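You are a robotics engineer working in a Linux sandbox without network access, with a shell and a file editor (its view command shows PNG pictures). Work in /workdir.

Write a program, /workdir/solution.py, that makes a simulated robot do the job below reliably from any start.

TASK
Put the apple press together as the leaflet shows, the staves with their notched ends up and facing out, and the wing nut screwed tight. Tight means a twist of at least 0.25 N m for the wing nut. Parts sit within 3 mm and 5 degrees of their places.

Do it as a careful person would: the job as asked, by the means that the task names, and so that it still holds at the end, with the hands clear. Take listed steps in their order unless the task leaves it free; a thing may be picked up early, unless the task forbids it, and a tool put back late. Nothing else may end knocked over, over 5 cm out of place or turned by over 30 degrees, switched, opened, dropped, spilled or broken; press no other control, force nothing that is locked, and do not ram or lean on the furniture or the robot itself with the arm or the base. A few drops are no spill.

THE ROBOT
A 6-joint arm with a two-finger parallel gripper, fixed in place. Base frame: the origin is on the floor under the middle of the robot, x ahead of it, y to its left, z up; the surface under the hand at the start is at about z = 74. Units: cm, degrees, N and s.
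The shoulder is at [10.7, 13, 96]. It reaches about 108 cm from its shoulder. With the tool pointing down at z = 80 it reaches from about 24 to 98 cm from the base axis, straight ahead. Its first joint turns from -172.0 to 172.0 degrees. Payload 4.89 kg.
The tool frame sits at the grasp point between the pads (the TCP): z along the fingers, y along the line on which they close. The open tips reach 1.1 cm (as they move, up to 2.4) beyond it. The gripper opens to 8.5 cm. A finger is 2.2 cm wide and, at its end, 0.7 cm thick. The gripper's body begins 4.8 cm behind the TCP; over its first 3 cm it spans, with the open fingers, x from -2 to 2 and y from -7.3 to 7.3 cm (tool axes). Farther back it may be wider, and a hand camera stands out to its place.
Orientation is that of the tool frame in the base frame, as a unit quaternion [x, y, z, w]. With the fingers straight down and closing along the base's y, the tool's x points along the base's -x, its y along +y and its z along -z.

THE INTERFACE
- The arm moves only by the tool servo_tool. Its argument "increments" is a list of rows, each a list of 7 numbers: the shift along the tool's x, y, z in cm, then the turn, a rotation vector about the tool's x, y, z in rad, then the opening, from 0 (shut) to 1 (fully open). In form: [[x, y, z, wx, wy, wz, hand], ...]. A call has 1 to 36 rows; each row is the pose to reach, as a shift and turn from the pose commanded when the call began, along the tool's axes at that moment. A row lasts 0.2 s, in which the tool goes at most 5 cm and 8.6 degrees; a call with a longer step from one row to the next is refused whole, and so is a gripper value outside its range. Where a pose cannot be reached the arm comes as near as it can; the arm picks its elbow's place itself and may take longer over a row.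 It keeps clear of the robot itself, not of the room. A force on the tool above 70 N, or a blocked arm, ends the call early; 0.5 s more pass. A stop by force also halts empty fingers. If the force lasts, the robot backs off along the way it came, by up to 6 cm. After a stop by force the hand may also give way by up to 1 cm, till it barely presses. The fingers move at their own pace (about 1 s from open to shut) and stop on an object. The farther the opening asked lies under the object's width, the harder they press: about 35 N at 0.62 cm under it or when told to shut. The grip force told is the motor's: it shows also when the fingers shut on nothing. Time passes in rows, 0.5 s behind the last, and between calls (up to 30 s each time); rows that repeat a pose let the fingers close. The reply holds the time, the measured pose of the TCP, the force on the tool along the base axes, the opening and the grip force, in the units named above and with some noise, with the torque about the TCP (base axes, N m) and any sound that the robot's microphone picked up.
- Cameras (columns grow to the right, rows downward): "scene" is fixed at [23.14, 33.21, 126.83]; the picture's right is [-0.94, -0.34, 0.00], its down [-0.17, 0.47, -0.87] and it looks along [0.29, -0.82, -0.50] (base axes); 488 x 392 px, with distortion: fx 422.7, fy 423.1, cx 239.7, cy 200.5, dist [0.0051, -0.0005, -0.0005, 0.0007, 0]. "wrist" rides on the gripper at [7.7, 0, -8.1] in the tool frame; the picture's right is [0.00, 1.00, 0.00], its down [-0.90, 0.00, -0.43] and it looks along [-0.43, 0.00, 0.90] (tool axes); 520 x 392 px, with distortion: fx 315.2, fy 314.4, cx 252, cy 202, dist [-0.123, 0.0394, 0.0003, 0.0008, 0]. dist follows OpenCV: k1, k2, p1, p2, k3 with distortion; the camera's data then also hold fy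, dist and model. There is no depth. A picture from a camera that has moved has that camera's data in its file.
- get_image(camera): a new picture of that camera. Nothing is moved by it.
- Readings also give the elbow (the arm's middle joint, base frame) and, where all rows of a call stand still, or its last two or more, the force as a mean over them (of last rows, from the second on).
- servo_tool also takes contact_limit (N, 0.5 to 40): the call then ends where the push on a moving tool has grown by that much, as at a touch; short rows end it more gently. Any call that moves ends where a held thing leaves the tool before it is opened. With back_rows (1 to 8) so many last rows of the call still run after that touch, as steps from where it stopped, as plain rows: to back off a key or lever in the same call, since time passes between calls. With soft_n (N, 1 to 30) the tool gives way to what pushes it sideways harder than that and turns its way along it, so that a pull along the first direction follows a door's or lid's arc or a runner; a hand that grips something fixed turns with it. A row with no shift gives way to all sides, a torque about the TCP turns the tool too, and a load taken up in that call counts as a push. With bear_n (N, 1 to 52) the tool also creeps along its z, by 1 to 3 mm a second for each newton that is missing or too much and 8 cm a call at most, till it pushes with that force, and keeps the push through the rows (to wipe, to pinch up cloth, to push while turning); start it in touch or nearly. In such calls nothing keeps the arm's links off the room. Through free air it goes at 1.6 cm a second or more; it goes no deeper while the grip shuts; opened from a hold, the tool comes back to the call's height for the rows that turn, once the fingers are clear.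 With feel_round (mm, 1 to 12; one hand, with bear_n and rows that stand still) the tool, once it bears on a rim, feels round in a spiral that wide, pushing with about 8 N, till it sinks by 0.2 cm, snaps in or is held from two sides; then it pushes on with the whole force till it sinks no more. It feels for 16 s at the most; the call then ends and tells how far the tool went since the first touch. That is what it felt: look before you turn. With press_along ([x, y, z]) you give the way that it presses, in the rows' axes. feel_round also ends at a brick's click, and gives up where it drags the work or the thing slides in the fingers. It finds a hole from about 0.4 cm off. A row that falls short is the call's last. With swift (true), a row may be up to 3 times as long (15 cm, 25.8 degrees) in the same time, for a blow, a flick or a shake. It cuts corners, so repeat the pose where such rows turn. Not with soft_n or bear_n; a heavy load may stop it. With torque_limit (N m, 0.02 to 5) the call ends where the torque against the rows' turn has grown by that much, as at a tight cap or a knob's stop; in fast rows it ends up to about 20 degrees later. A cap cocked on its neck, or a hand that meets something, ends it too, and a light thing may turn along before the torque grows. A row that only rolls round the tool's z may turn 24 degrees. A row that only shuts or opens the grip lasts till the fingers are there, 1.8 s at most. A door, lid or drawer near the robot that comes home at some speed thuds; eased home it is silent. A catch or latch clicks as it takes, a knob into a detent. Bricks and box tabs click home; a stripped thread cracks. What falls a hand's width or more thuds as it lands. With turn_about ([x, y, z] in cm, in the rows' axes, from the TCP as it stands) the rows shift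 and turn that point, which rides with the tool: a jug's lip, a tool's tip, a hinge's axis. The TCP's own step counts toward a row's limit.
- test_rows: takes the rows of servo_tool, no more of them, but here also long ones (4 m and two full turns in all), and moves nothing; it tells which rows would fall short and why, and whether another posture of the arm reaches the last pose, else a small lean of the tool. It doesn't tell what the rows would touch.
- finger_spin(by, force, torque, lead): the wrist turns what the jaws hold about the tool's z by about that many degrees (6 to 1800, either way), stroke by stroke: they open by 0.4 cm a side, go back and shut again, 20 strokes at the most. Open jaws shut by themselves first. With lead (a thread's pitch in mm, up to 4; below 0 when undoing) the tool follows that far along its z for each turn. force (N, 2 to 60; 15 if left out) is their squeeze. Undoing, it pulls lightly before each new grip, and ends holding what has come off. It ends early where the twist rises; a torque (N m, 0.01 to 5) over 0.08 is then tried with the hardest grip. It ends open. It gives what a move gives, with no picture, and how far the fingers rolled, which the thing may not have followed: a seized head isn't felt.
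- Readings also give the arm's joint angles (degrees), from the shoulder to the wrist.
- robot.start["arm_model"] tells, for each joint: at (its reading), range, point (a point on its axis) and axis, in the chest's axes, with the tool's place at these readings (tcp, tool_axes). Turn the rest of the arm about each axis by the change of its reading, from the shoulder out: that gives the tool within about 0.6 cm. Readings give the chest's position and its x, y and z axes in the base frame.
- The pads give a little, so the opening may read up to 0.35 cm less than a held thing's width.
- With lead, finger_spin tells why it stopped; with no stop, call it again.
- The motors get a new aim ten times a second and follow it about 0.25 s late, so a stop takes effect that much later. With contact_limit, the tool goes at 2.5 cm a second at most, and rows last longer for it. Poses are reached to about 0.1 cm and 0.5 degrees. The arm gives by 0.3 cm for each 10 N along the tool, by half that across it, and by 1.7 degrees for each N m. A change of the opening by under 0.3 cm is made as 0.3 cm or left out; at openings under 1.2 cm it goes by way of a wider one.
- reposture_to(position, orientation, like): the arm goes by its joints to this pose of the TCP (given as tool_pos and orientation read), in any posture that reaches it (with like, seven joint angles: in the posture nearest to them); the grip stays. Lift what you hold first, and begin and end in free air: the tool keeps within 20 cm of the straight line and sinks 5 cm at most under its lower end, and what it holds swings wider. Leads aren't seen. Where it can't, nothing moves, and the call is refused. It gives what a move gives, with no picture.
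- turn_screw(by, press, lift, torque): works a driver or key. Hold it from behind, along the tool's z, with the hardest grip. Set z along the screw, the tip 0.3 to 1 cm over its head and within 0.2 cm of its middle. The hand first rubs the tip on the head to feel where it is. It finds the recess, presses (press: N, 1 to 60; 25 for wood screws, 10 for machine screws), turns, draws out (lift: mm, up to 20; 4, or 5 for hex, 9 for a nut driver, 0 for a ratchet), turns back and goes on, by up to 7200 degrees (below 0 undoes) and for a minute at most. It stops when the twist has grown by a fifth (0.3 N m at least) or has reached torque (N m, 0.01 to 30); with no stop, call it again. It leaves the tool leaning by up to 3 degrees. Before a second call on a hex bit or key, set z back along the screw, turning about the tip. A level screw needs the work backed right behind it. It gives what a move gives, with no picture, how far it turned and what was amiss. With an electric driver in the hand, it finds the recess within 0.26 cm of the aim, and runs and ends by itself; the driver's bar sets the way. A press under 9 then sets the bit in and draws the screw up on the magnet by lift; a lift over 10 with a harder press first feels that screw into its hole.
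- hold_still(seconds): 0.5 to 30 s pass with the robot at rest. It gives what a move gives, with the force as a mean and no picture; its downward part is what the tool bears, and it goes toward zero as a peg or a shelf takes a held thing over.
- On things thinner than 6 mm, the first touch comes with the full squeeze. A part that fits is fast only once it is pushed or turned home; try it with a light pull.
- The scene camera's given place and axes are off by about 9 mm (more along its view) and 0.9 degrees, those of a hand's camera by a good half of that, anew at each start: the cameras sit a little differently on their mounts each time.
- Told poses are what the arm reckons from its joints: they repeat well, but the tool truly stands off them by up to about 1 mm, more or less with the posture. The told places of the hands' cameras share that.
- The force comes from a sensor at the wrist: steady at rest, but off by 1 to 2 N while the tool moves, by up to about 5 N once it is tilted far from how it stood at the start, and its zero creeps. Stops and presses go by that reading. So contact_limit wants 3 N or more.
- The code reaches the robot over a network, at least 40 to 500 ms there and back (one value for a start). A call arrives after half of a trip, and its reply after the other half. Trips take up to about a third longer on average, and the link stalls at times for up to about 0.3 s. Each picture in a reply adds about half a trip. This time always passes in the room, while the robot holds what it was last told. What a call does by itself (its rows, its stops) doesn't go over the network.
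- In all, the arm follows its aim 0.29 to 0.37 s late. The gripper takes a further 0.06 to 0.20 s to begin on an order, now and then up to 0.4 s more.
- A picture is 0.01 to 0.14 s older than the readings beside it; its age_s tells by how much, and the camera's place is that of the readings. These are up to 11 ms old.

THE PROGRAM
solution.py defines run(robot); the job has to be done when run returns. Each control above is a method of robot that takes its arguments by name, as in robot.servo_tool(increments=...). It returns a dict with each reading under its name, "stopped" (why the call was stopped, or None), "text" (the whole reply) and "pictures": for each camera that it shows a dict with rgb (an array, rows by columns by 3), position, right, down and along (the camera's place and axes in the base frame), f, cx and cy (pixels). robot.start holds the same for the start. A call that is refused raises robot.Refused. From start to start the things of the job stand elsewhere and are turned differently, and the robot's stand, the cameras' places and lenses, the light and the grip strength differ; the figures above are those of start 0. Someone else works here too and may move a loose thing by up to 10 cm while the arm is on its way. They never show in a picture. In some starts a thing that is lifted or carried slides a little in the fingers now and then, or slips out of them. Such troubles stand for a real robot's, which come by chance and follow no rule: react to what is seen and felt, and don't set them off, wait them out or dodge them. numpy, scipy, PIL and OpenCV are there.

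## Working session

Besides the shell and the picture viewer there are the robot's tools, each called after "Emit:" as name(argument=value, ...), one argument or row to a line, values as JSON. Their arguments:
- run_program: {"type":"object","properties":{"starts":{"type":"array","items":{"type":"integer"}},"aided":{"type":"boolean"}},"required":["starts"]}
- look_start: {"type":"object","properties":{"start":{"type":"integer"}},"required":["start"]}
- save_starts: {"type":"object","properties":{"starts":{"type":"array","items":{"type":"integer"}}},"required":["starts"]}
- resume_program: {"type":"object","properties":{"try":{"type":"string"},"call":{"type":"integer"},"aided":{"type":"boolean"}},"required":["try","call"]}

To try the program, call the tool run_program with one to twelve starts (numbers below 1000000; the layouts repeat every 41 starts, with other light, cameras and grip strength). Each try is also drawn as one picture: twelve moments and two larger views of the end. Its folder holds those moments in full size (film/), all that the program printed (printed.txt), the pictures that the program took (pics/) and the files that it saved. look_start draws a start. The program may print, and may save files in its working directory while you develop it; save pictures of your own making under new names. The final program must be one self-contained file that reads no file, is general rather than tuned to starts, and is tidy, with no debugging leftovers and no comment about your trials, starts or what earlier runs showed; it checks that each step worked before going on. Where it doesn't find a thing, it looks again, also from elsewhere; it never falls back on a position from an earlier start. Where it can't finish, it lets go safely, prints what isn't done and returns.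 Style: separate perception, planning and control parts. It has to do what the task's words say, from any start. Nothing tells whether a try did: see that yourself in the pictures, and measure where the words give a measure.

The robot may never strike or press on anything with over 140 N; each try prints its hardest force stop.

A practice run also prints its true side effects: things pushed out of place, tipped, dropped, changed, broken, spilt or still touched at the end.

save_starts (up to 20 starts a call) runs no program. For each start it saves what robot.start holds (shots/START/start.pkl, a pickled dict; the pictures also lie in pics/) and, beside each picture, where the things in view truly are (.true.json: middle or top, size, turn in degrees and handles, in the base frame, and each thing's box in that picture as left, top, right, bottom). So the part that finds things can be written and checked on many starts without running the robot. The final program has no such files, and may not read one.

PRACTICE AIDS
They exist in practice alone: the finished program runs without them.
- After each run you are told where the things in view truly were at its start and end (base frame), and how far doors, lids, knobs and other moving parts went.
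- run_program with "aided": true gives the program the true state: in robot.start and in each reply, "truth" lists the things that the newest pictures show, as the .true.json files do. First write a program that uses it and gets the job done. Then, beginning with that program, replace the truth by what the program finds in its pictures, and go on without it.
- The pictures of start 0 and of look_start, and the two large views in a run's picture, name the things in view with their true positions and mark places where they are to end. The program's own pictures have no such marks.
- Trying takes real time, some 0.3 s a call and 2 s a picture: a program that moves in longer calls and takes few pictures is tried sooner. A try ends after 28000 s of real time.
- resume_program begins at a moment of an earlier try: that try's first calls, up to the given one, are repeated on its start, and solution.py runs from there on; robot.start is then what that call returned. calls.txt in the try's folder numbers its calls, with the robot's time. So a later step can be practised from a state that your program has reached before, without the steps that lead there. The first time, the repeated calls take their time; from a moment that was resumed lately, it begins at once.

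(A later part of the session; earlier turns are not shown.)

Emit:
run_program(
  starts=[500043,500044,500045,500046,500047,500048,500049,500050],
)

```text
start 500043: the program ran to its end; ended at 1453 s after 692 calls; force stops 0; side effects: none; picture: runs/094_start500043/film.png
truly, at the start (base frame, cm): press base middle [53.4, -42.1, 84.0], turned -82.0 degrees; oak stave middle [44.6, -1.9, 79.5], turned -5.0 degrees; oak stave middle [45.5, -13.6, 79.5], turned -75.0 degrees; oak stave middle [65.0, -21.3, 79.5], turned -98.0 degrees; oak stave middle [57.2, -0.8, 79.5], turned 116.0 degrees; oak stave middle [79.2, -22.1, 79.5], turned -166.0 degrees; oak stave middle [42.5, -23.0, 79.5], turned 177.0 degrees; oak stave middle [41.7, -15.9, 79.5], turned -80.0 degrees; oak stave middle [37.3, -33.4, 79.5], turned 169.0 degrees; steel strainer middle [60.3, -70.3, 75.2], turned 128.0 degrees; iron hoop middle [42.2, -69.5, 74.9], turned -90.0 degrees; beech follower middle [60.1, -90.0, 78.6], turned 99.0 degrees; pressing block middle [36.2, -44.4, 75.2], turned 66.0 degrees; brass collar middle [31.4, -12.9, 74.6], turned -59.0 degrees; wing nut middle [70.5, 0.7, 75.2], turned 6.0 degrees
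truly, at the end (base frame, cm): press base middle [53.4, -42.1, 84.0], turned -82.0 degrees; oak stave middle [58.2, -37.1, 82.5], turned 143.0 degrees; oak stave middle [60.5, -41.1, 82.5], turned 98.0 degrees; oak stave middle [48.5, -42.8, 82.5], turned -82.0 degrees; oak stave middle [53.7, -36.0, 82.5], turned -172.0 degrees; oak stave middle [55.3, -48.0, 82.5], turned 8.0 degrees; oak stave middle [59.4, -45.7, 82.5], turned 53.0 degrees; oak stave middle [49.7, -38.3, 82.5], turned -127.0 degrees; oak stave middle [50.8, -46.8, 82.5], turned -37.0 degrees; steel strainer middle [54.5, -42.1, 78.2], turned 173.0 degrees; iron hoop middle [54.5, -42.0, 86.5], turned 98.0 degrees; beech follower middle [54.6, -42.0, 84.0], turned 66.0 degrees; pressing block middle [54.5, -41.9, 89.8], turned 97.0 degrees; brass collar middle [54.5, -42.1, 91.6], turned 70.0 degrees; wing nut middle [54.5, -42.0, 93.9], turned 139.0 degrees
Setback: the block is not where it was
Setback: the block is not in the fingers as it was taken
Setback: the wing nut slipped out of the fingers
Setback: the wing nut slipped out of the fingers
The press is put together; its wing nut is tight at 0.46 N m.

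start 500044: the program ran to its end; ended at 1215 s after 583 calls; force stops 0; side effects: none; picture: runs/094_start500044/film.png
truly, at the start (base frame, cm): press base middle [51.2, -44.1, 84.0], turned -90.0 degrees; oak stave middle [43.4, -11.1, 79.5], turned -109.0 degrees; oak stave middle [48.8, -16.7, 79.5], turned -21.0 degrees; oak stave middle [47.6, -0.3, 79.5], turned -61.0 degrees; oak stave middle [65.0, -1.0, 79.5], turned 13.0 degrees; oak stave middle [46.2, -26.6, 79.5], turned 82.0 degrees; oak stave middle [53.8, 3.2, 79.5], turned -78.0 degrees; oak stave middle [69.6, -30.5, 79.5], turned -70.0 degrees; oak stave middle [39.7, -3.5, 79.5], turned 132.0 degrees; steel strainer middle [59.1, -62.7, 75.2], turned 145.0 degrees; iron hoop middle [37.9, -69.6, 74.9], turned 92.0 degrees; beech follower middle [53.2, -76.5, 78.6], turned 98.0 degrees; pressing block middle [34.0, -39.7, 75.2], turned -159.0 degrees; brass collar middle [32.5, -17.7, 74.6], turned 126.0 degrees; wing nut middle [37.9, -30.1, 75.2], turned 87.0 degrees
truly, at the end (base frame, cm): press base middle [51.2, -44.1, 84.0], turned -90.0 degrees; oak stave middle [58.4, -44.1, 82.5], turned 90.0 degrees; oak stave middle [48.0, -48.3, 82.5], turned -45.0 degrees; oak stave middle [56.6, -39.8, 82.5], turned 135.0 degrees; oak stave middle [48.0, -39.7, 82.5], turned -135.0 degrees; oak stave middle [52.3, -50.1, 82.5], turned 0.0 degrees; oak stave middle [46.2, -44.0, 82.5], turned -90.0 degrees; oak stave middle [52.4, -38.0, 82.5], turned 180.0 degrees; oak stave middle [56.6, -48.4, 82.5], turned 45.0 degrees; iron hoop middle [52.3, -44.1, 86.5], turned 89.0 degrees; beech follower middle [52.3, -44.1, 84.0], turned 105.0 degrees; pressing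 block middle [52.3, -44.0, 89.8], turned 90.0 degrees; brass collar middle [52.3, -44.1, 91.6], turned 163.0 degrees; wing nut middle [52.3, -44.1, 93.9], turned -7.0 degrees
Setback: the stave slipped out of the fingers
Setback: the hoop is not where it was
The press is put together; its wing nut is tight at 0.52 N m.

start 500045: the program ran to its end; ended at 1122 s after 484 calls; force stops 0; side effects: none; picture: runs/094_start500045/film.png
truly, at the start (base frame, cm): press base middle [63.8, 21.7, 84.0], turned -43.0 degrees; oak stave middle [79.5, 43.9, 79.5], turned 120.0 degrees; oak stave middle [80.4, 35.7, 79.5], turned -163.0 degrees; oak stave middle [58.5, 55.4, 79.5], turned 46.0 degrees; oak stave middle [68.6, 39.3, 79.5], turned -64.0 degrees; oak stave middle [46.7, 40.4, 79.5], turned 13.0 degrees; oak stave middle [36.3, 31.6, 79.5], turned 4.0 degrees; oak stave middle [41.3, 23.6, 79.5], turned 171.0 degrees; oak stave middle [51.6, 62.2, 79.5], turned -64.0 degrees; steel strainer middle [85.1, 16.6, 75.2], turned -32.0 degrees; iron hoop middle [78.5, 0.3, 74.9], turned 128.0 degrees; beech follower middle [104.1, 6.8, 78.6], turned -123.0 degrees; pressing block middle [49.1, 33.5, 75.2], turned -146.0 degrees; brass collar middle [33.2, 52.5, 74.6], turned 164.0 degrees; wing nut middle [40.7, 65.4, 75.2], turned 75.0 degrees
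truly, at the end (base frame, cm): press base middle [63.8, 21.7, 84.0], turned -43.0 degrees; oak stave middle [70.6, 22.8, 82.5], turned 93.0 degrees; oak stave middle [60.1, 26.6, 82.5], turned -132.0 degrees; oak stave middle [58.5, 22.3, 82.5], turned -88.0 degrees; oak stave middle [69.0, 18.4, 82.5], turned 48.0 degrees; oak stave middle [64.8, 16.5, 82.5], turned 2.0 degrees; oak stave middle [68.6, 27.0, 82.5], turned 137.0 degrees; oak stave middle [60.4, 18.0, 82.5], turned -43.0 degrees; oak stave middle [64.3, 28.6, 82.5], turned -177.0 degrees; steel strainer middle [64.5, 22.5, 78.2], turned 168.0 degrees; iron hoop middle [64.6, 22.6, 86.5], turned 138.0 degrees; beech follower middle [64.5, 22.6, 84.0], turned -60.0 degrees; pressing block middle [64.6, 22.5, 89.8], turned 137.0 degrees; brass collar middle [64.5, 22.6, 91.6], turned -1.0 degrees; wing nut middle [64.5, 22.5, 93.9], turned 62.0 degrees; stave holder middle [52.3, 48.1, 75.3], turned -45.0 degrees
Setback: the wing nut is not where it was
The press is put together; its wing nut is tight at 0.53 N m.

start 500046: the program ran to its end; ended at 990 s after 486 calls; force stops 0; side effects: none; picture: runs/094_start500046/film.png
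truly, at the start (base frame, cm): press base middle [22.6, -79.9, 84.0], turned -89.0 degrees; oak stave middle [55.6, -55.1, 79.5], turned 87.0 degrees; oak stave middle [64.1, -79.8, 79.5], turned -80.0 degrees; oak stave middle [43.9, -53.7, 79.5], turned -40.0 degrees; oak stave middle [56.3, -68.1, 79.5], turned -23.0 degrees; oak stave middle [35.6, -74.1, 79.5], turned -88.0 degrees; oak stave middle [49.9, -53.9, 79.5], turned 83.0 degrees; oak stave middle [57.2, -86.7, 79.5], turned -65.0 degrees; oak stave middle [44.6, -84.6, 79.5], turned 101.0 degrees; steel strainer middle [3.7, -81.1, 75.2], turned -83.0 degrees; iron hoop middle [-4.6, -58.0, 74.9], turned -93.0 degrees; beech follower middle [-12.1, -90.5, 78.6], turned 51.0 degrees; pressing block middle [33.4, -56.5, 75.2], turned -20.0 degrees; brass collar middle [45.4, -60.8, 74.6], turned -20.0 degrees; wing nut middle [63.0, -61.2, 75.2], turned -58.0 degrees
truly, at the end (base frame, cm): press base middle [22.6, -79.9, 84.0], turned -89.0 degrees; oak stave middle [28.1, -84.1, 82.5], turned 46.0 degrees; oak stave middle [23.8, -85.9, 82.5], turned 1.0 degrees; oak stave middle [19.4, -75.6, 82.5], turned -134.0 degrees; oak stave middle [17.6, -79.9, 82.5], turned -90.0 degrees; oak stave middle [19.5, -84.2, 82.5], turned -44.0 degrees; oak stave middle [29.8, -79.8, 82.5], turned 91.0 degrees; oak stave middle [23.7, -73.8, 82.5], turned -179.0 degrees; oak stave middle [28.0, -75.5, 82.5], turned 136.0 degrees; steel strainer middle [23.8, -79.9, 78.2], turned -22.0 degrees; iron hoop middle [23.8, -79.9, 86.5], turned 91.0 degrees; beech follower middle [23.8, -79.8, 84.0], turned -174.0 degrees; pressing block middle [23.8, -79.9, 89.8], turned 91.0 degrees; brass collar middle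 [23.7, -79.9, 91.6], turned 140.0 degrees; wing nut middle [23.7, -79.9, 93.9], turned 146.0 degrees; leaflet middle [20.8, -104.7, 87.3], turned 169.0 degrees
Setback: the hoop is not in the fingers as it was taken
The press is put together; its wing nut is tight at 0.50 N m.

start 500047: the program ran to its end; ended at 801 s after 443 calls; force stops 0; side effects: none; picture: runs/094_start500047/film.png
truly, at the start (base frame, cm): press base middle [62.2, -41.2, 84.0], turned -83.0 degrees; oak stave middle [59.6, -2.7, 79.5], turned 18.0 degrees; oak stave middle [81.0, -31.6, 79.5], turned -101.0 degrees; oak stave middle [61.4, -27.0, 79.5], turned 71.0 degrees; oak stave middle [82.4, -19.4, 79.5], turned -47.0 degrees; oak stave middle [59.9, -13.3, 79.5], turned 27.0 degrees; oak stave middle [48.0, 1.4, 79.5], turned 77.0 degrees; oak stave middle [80.8, -49.7, 79.5], turned -47.0 degrees; oak stave middle [55.7, -26.6, 79.5], turned 12.0 degrees; steel strainer middle [71.5, -59.0, 75.2], turned -90.0 degrees; iron hoop middle [53.3, -69.2, 74.9], turned 149.0 degrees; beech follower middle [75.5, -72.8, 78.6], turned 138.0 degrees; pressing block middle [51.3, -20.3, 75.2], turned -4.0 degrees; brass collar middle [60.8, 2.8, 74.6], turned -132.0 degrees; wing nut middle [79.5, 2.6, 75.2], turned -47.0 degrees
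truly, at the end (base frame, cm): press base middle [62.2, -41.2, 84.0], turned -83.0 degrees; oak stave middle [64.0, -47.1, 82.5], turned 7.0 degrees; oak stave middle [59.5, -45.8, 82.5], turned -39.0 degrees; oak stave middle [69.4, -40.4, 82.5], turned 96.0 degrees; oak stave middle [58.6, -37.3, 82.5], turned -129.0 degrees; oak stave middle [68.1, -44.8, 82.5], turned 52.0 degrees; oak stave middle [67.1, -36.3, 82.5], turned 142.0 degrees; oak stave middle [57.3, -41.8, 82.5], turned -83.0 degrees; oak stave middle [62.6, -35.0, 82.5], turned -173.0 degrees; iron hoop middle [63.3, -41.0, 86.5], turned -84.0 degrees; beech follower middle [63.3, -41.0, 84.0], turned 123.0 degrees; pressing block middle [63.2, -41.0, 89.8], turned 96.0 degrees; brass collar middle [63.3, -41.1, 91.6], turned 20.0 degrees; wing nut middle [63.3, -41.1, 93.9], turned -177.0 degrees
The press is put together; its wing nut is tight at 0.47 N m.

start 500048: the program ran to its end; ended at 1033 s after 540 calls; force stops 0; side effects: none; picture: runs/094_start500048/film.png
truly, at the start (base frame, cm): press base middle [79.6, -18.5, 84.0], turned -19.0 degrees; oak stave middle [74.5, 17.9, 79.5], turned 132.0 degrees; oak stave middle [68.9, 0.6, 79.5], turned -45.0 degrees; oak stave middle [57.1, -12.9, 79.5], turned 0.0 degrees; oak stave middle [93.5, 11.0, 79.5], turned 18.0 degrees; oak stave middle [58.3, 18.3, 79.5], turned 118.0 degrees; oak stave middle [83.0, 20.9, 79.5], turned 15.0 degrees; oak stave middle [73.4, 5.8, 79.5], turned -146.0 degrees; oak stave middle [56.6, 8.6, 79.5], turned -9.0 degrees; steel strainer middle [59.8, -24.9, 75.2], turned -86.0 degrees; iron hoop middle [68.1, -55.6, 74.9], turned -33.0 degrees; beech follower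 middle [100.8, -50.9, 78.6], turned -148.0 degrees; pressing block middle [59.0, -5.9, 75.2], turned 9.0 degrees; brass collar middle [66.9, 8.3, 74.6], turned 5.0 degrees; wing nut middle [71.5, 28.8, 75.2], turned -52.0 degrees
truly, at the end (base frame, cm): press base middle [79.6, -18.5, 84.0], turned -19.0 degrees; oak stave middle [82.0, -11.7, 82.5], turned 161.0 degrees; oak stave middle [78.0, -23.2, 82.5], turned -19.0 degrees; oak stave middle [77.4, -12.0, 82.5], turned -154.0 degrees; oak stave middle [82.6, -22.9, 82.5], turned 26.0 degrees; oak stave middle [74.3, -15.5, 82.5], turned -109.0 degrees; oak stave middle [74.5, -20.1, 82.5], turned -64.0 degrees; oak stave middle [85.8, -19.5, 82.5], turned 71.0 degrees; oak stave middle [85.5, -14.8, 82.5], turned 115.0 degrees; iron hoop middle [80.0, -17.4, 86.5], turned -19.0 degrees; beech follower middle [80.0, -17.3, 84.0], turned 166.0 degrees; pressing block middle [80.0, -17.4, 89.8], turned -19.0 degrees; brass collar middle [80.1, -17.5, 91.6], turned -141.0 degrees; wing nut middle [80.0, -17.5, 93.9], turned -153.0 degrees
Setback: the stave slipped out of the fingers
Setback: the stave has swung in the fingers
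The press is put together; its wing nut is tight at 0.50 N m.

start 500049: the program ran to its end; ended at 850 s after 434 calls; force stops 0; side effects: none; picture: runs/094_start500049/film.png
truly, at the start (base frame, cm): press base middle [44.7, -62.6, 84.0], turned -53.0 degrees; oak stave middle [74.0, -26.0, 79.5], turned -108.0 degrees; oak stave middle [50.7, -36.7, 79.5], turned -162.0 degrees; oak stave middle [82.0, -44.0, 79.5], turned -110.0 degrees; oak stave middle [26.3, -58.0, 79.5], turned 20.0 degrees; oak stave middle [61.6, -30.4, 79.5], turned 163.0 degrees; oak stave middle [48.7, -44.3, 79.5], turned -145.0 degrees; oak stave middle [78.0, -52.9, 79.5], turned 50.0 degrees; oak stave middle [53.2, -27.1, 79.5], turned 130.0 degrees; steel strainer middle [36.8, -83.6, 75.2], turned 8.0 degrees; iron hoop middle [14.6, -70.7, 74.9], turned 125.0 degrees; beech follower middle [23.1, -90.9, 78.6], turned 67.0 degrees; pressing block middle [39.3, -44.6, 75.2], turned -138.0 degrees; brass collar middle [38.6, -35.3, 74.6], turned 108.0 degrees; wing nut middle [62.7, -20.7, 75.2], turned 28.0 degrees; stave holder middle [62.2, -45.3, 75.3], turned -135.0 degrees
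truly, at the end (base frame, cm): press base middle [44.7, -62.6, 84.0], turned -53.0 degrees; oak stave middle [41.9, -57.1, 82.5], turned -143.0 degrees; oak stave middle [44.8, -67.9, 82.5], turned -8.0 degrees; oak stave middle [40.8, -65.6, 82.5], turned -53.0 degrees; oak stave middle [50.5, -58.2, 82.5], turned 128.0 degrees; oak stave middle [46.4, -55.8, 82.5], turned 173.0 degrees; oak stave middle [49.3, -66.7, 82.5], turned 38.0 degrees; oak stave middle [39.6, -61.1, 82.5], turned -97.0 degrees; oak stave middle [51.7, -62.7, 82.5], turned 83.0 degrees; iron hoop middle [45.6, -61.8, 86.5], turned -53.0 degrees; beech follower middle [45.6, -61.8, 84.0], turned 69.0 degrees; pressing block middle [45.7, -61.8, 89.8], turned 128.0 degrees; brass collar middle [45.6, -61.8, 91.6], turned -60.0 degrees; wing nut middle [45.6, -61.9, 93.9], turned 160.0 degrees
The press is put together; its wing nut is tight at 0.44 N m.

start 500050: the program ran to its end; ended at 1110 s after 557 calls; force stops 0; side effects: none; picture: runs/094_start500050/film.png
truly, at the start (base frame, cm): press base middle [42.2, 61.5, 84.0], turned -4.0 degrees; oak stave middle [16.7, 44.2, 79.5], turned -16.0 degrees; oak stave middle [26.1, 54.4, 79.5], turned 170.0 degrees; oak stave middle [1.6, 75.3, 79.5], turned -91.0 degrees; oak stave middle [21.4, 41.0, 79.5], turned 84.0 degrees; oak stave middle [35.4, 45.3, 79.5], turned 46.0 degrees; oak stave middle [18.5, 75.2, 79.5], turned -59.0 degrees; oak stave middle [14.7, 49.8, 79.5], turned -70.0 degrees; oak stave middle [4.3, 48.6, 79.5], turned 67.0 degrees; steel strainer middle [65.0, 73.3, 75.2], turned -29.0 degrees; iron hoop middle [68.1, 45.7, 74.9], turned 126.0 degrees; beech follower middle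 [80.6, 69.2, 78.6], turned -175.0 degrees; pressing block middle [47.5, 77.5, 75.2], turned 175.0 degrees; brass collar middle [41.7, 44.3, 74.6], turned -143.0 degrees
truly, at the end (base frame, cm): press base middle [42.2, 61.5, 84.0], turned -4.0 degrees; oak stave middle [38.3, 67.3, 82.5], turned -139.0 degrees; oak stave middle [46.2, 58.0, 82.5], turned 41.0 degrees; oak stave middle [36.2, 63.1, 82.5], turned -94.0 degrees; oak stave middle [41.8, 56.6, 82.5], turned -4.0 degrees; oak stave middle [46.9, 66.6, 82.5], turned 131.0 degrees; oak stave middle [37.7, 58.7, 82.5], turned -49.0 degrees; oak stave middle [48.3, 62.2, 82.5], turned 86.0 degrees; oak stave middle [42.7, 68.7, 82.5], turned 176.0 degrees; iron hoop middle [42.4, 62.7, 86.5], turned -5.0 degrees; beech follower middle [42.2, 62.6, 84.0], turned -162.0 degrees; pressing block middle [42.3, 62.8, 89.8], turned 176.0 degrees; brass collar middle [42.3, 62.7, 91.6], turned 71.0 degrees; wing nut middle [42.3, 62.7, 93.9], turned -122.0 degrees
Setback: the stave slipped out of the fingers
Setback: the stave stands otherwise than was thought
Setback: the stave stands otherwise than was thought
Setback: the stave stands otherwise than was thought
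Setback: the stave stands otherwise than was thought
Setback: the follower slipped out of the fingers
The press is put together; its wing nut is tight at 0.49 N m.
```

```bash
cd /workdir; cmp solution.py dev/final_9.py && cmp solution.py runs/094_start500050/solution.py && echo "same as last tested"; cat runs/094_*/printed.txt runs/092_start50004[12]/printed.txt | grep -c "slipped out"; grep -l "slipped out" runs/094_*/printed.txt runs/092_start50004[12]/printed.txt
```

```text
same as last tested
8
runs/094_start500043/printed.txt
runs/094_start500044/printed.txt
runs/094_start500048/printed.txt
runs/094_start500050/printed.txt
runs/092_start500041/printed.txt
```

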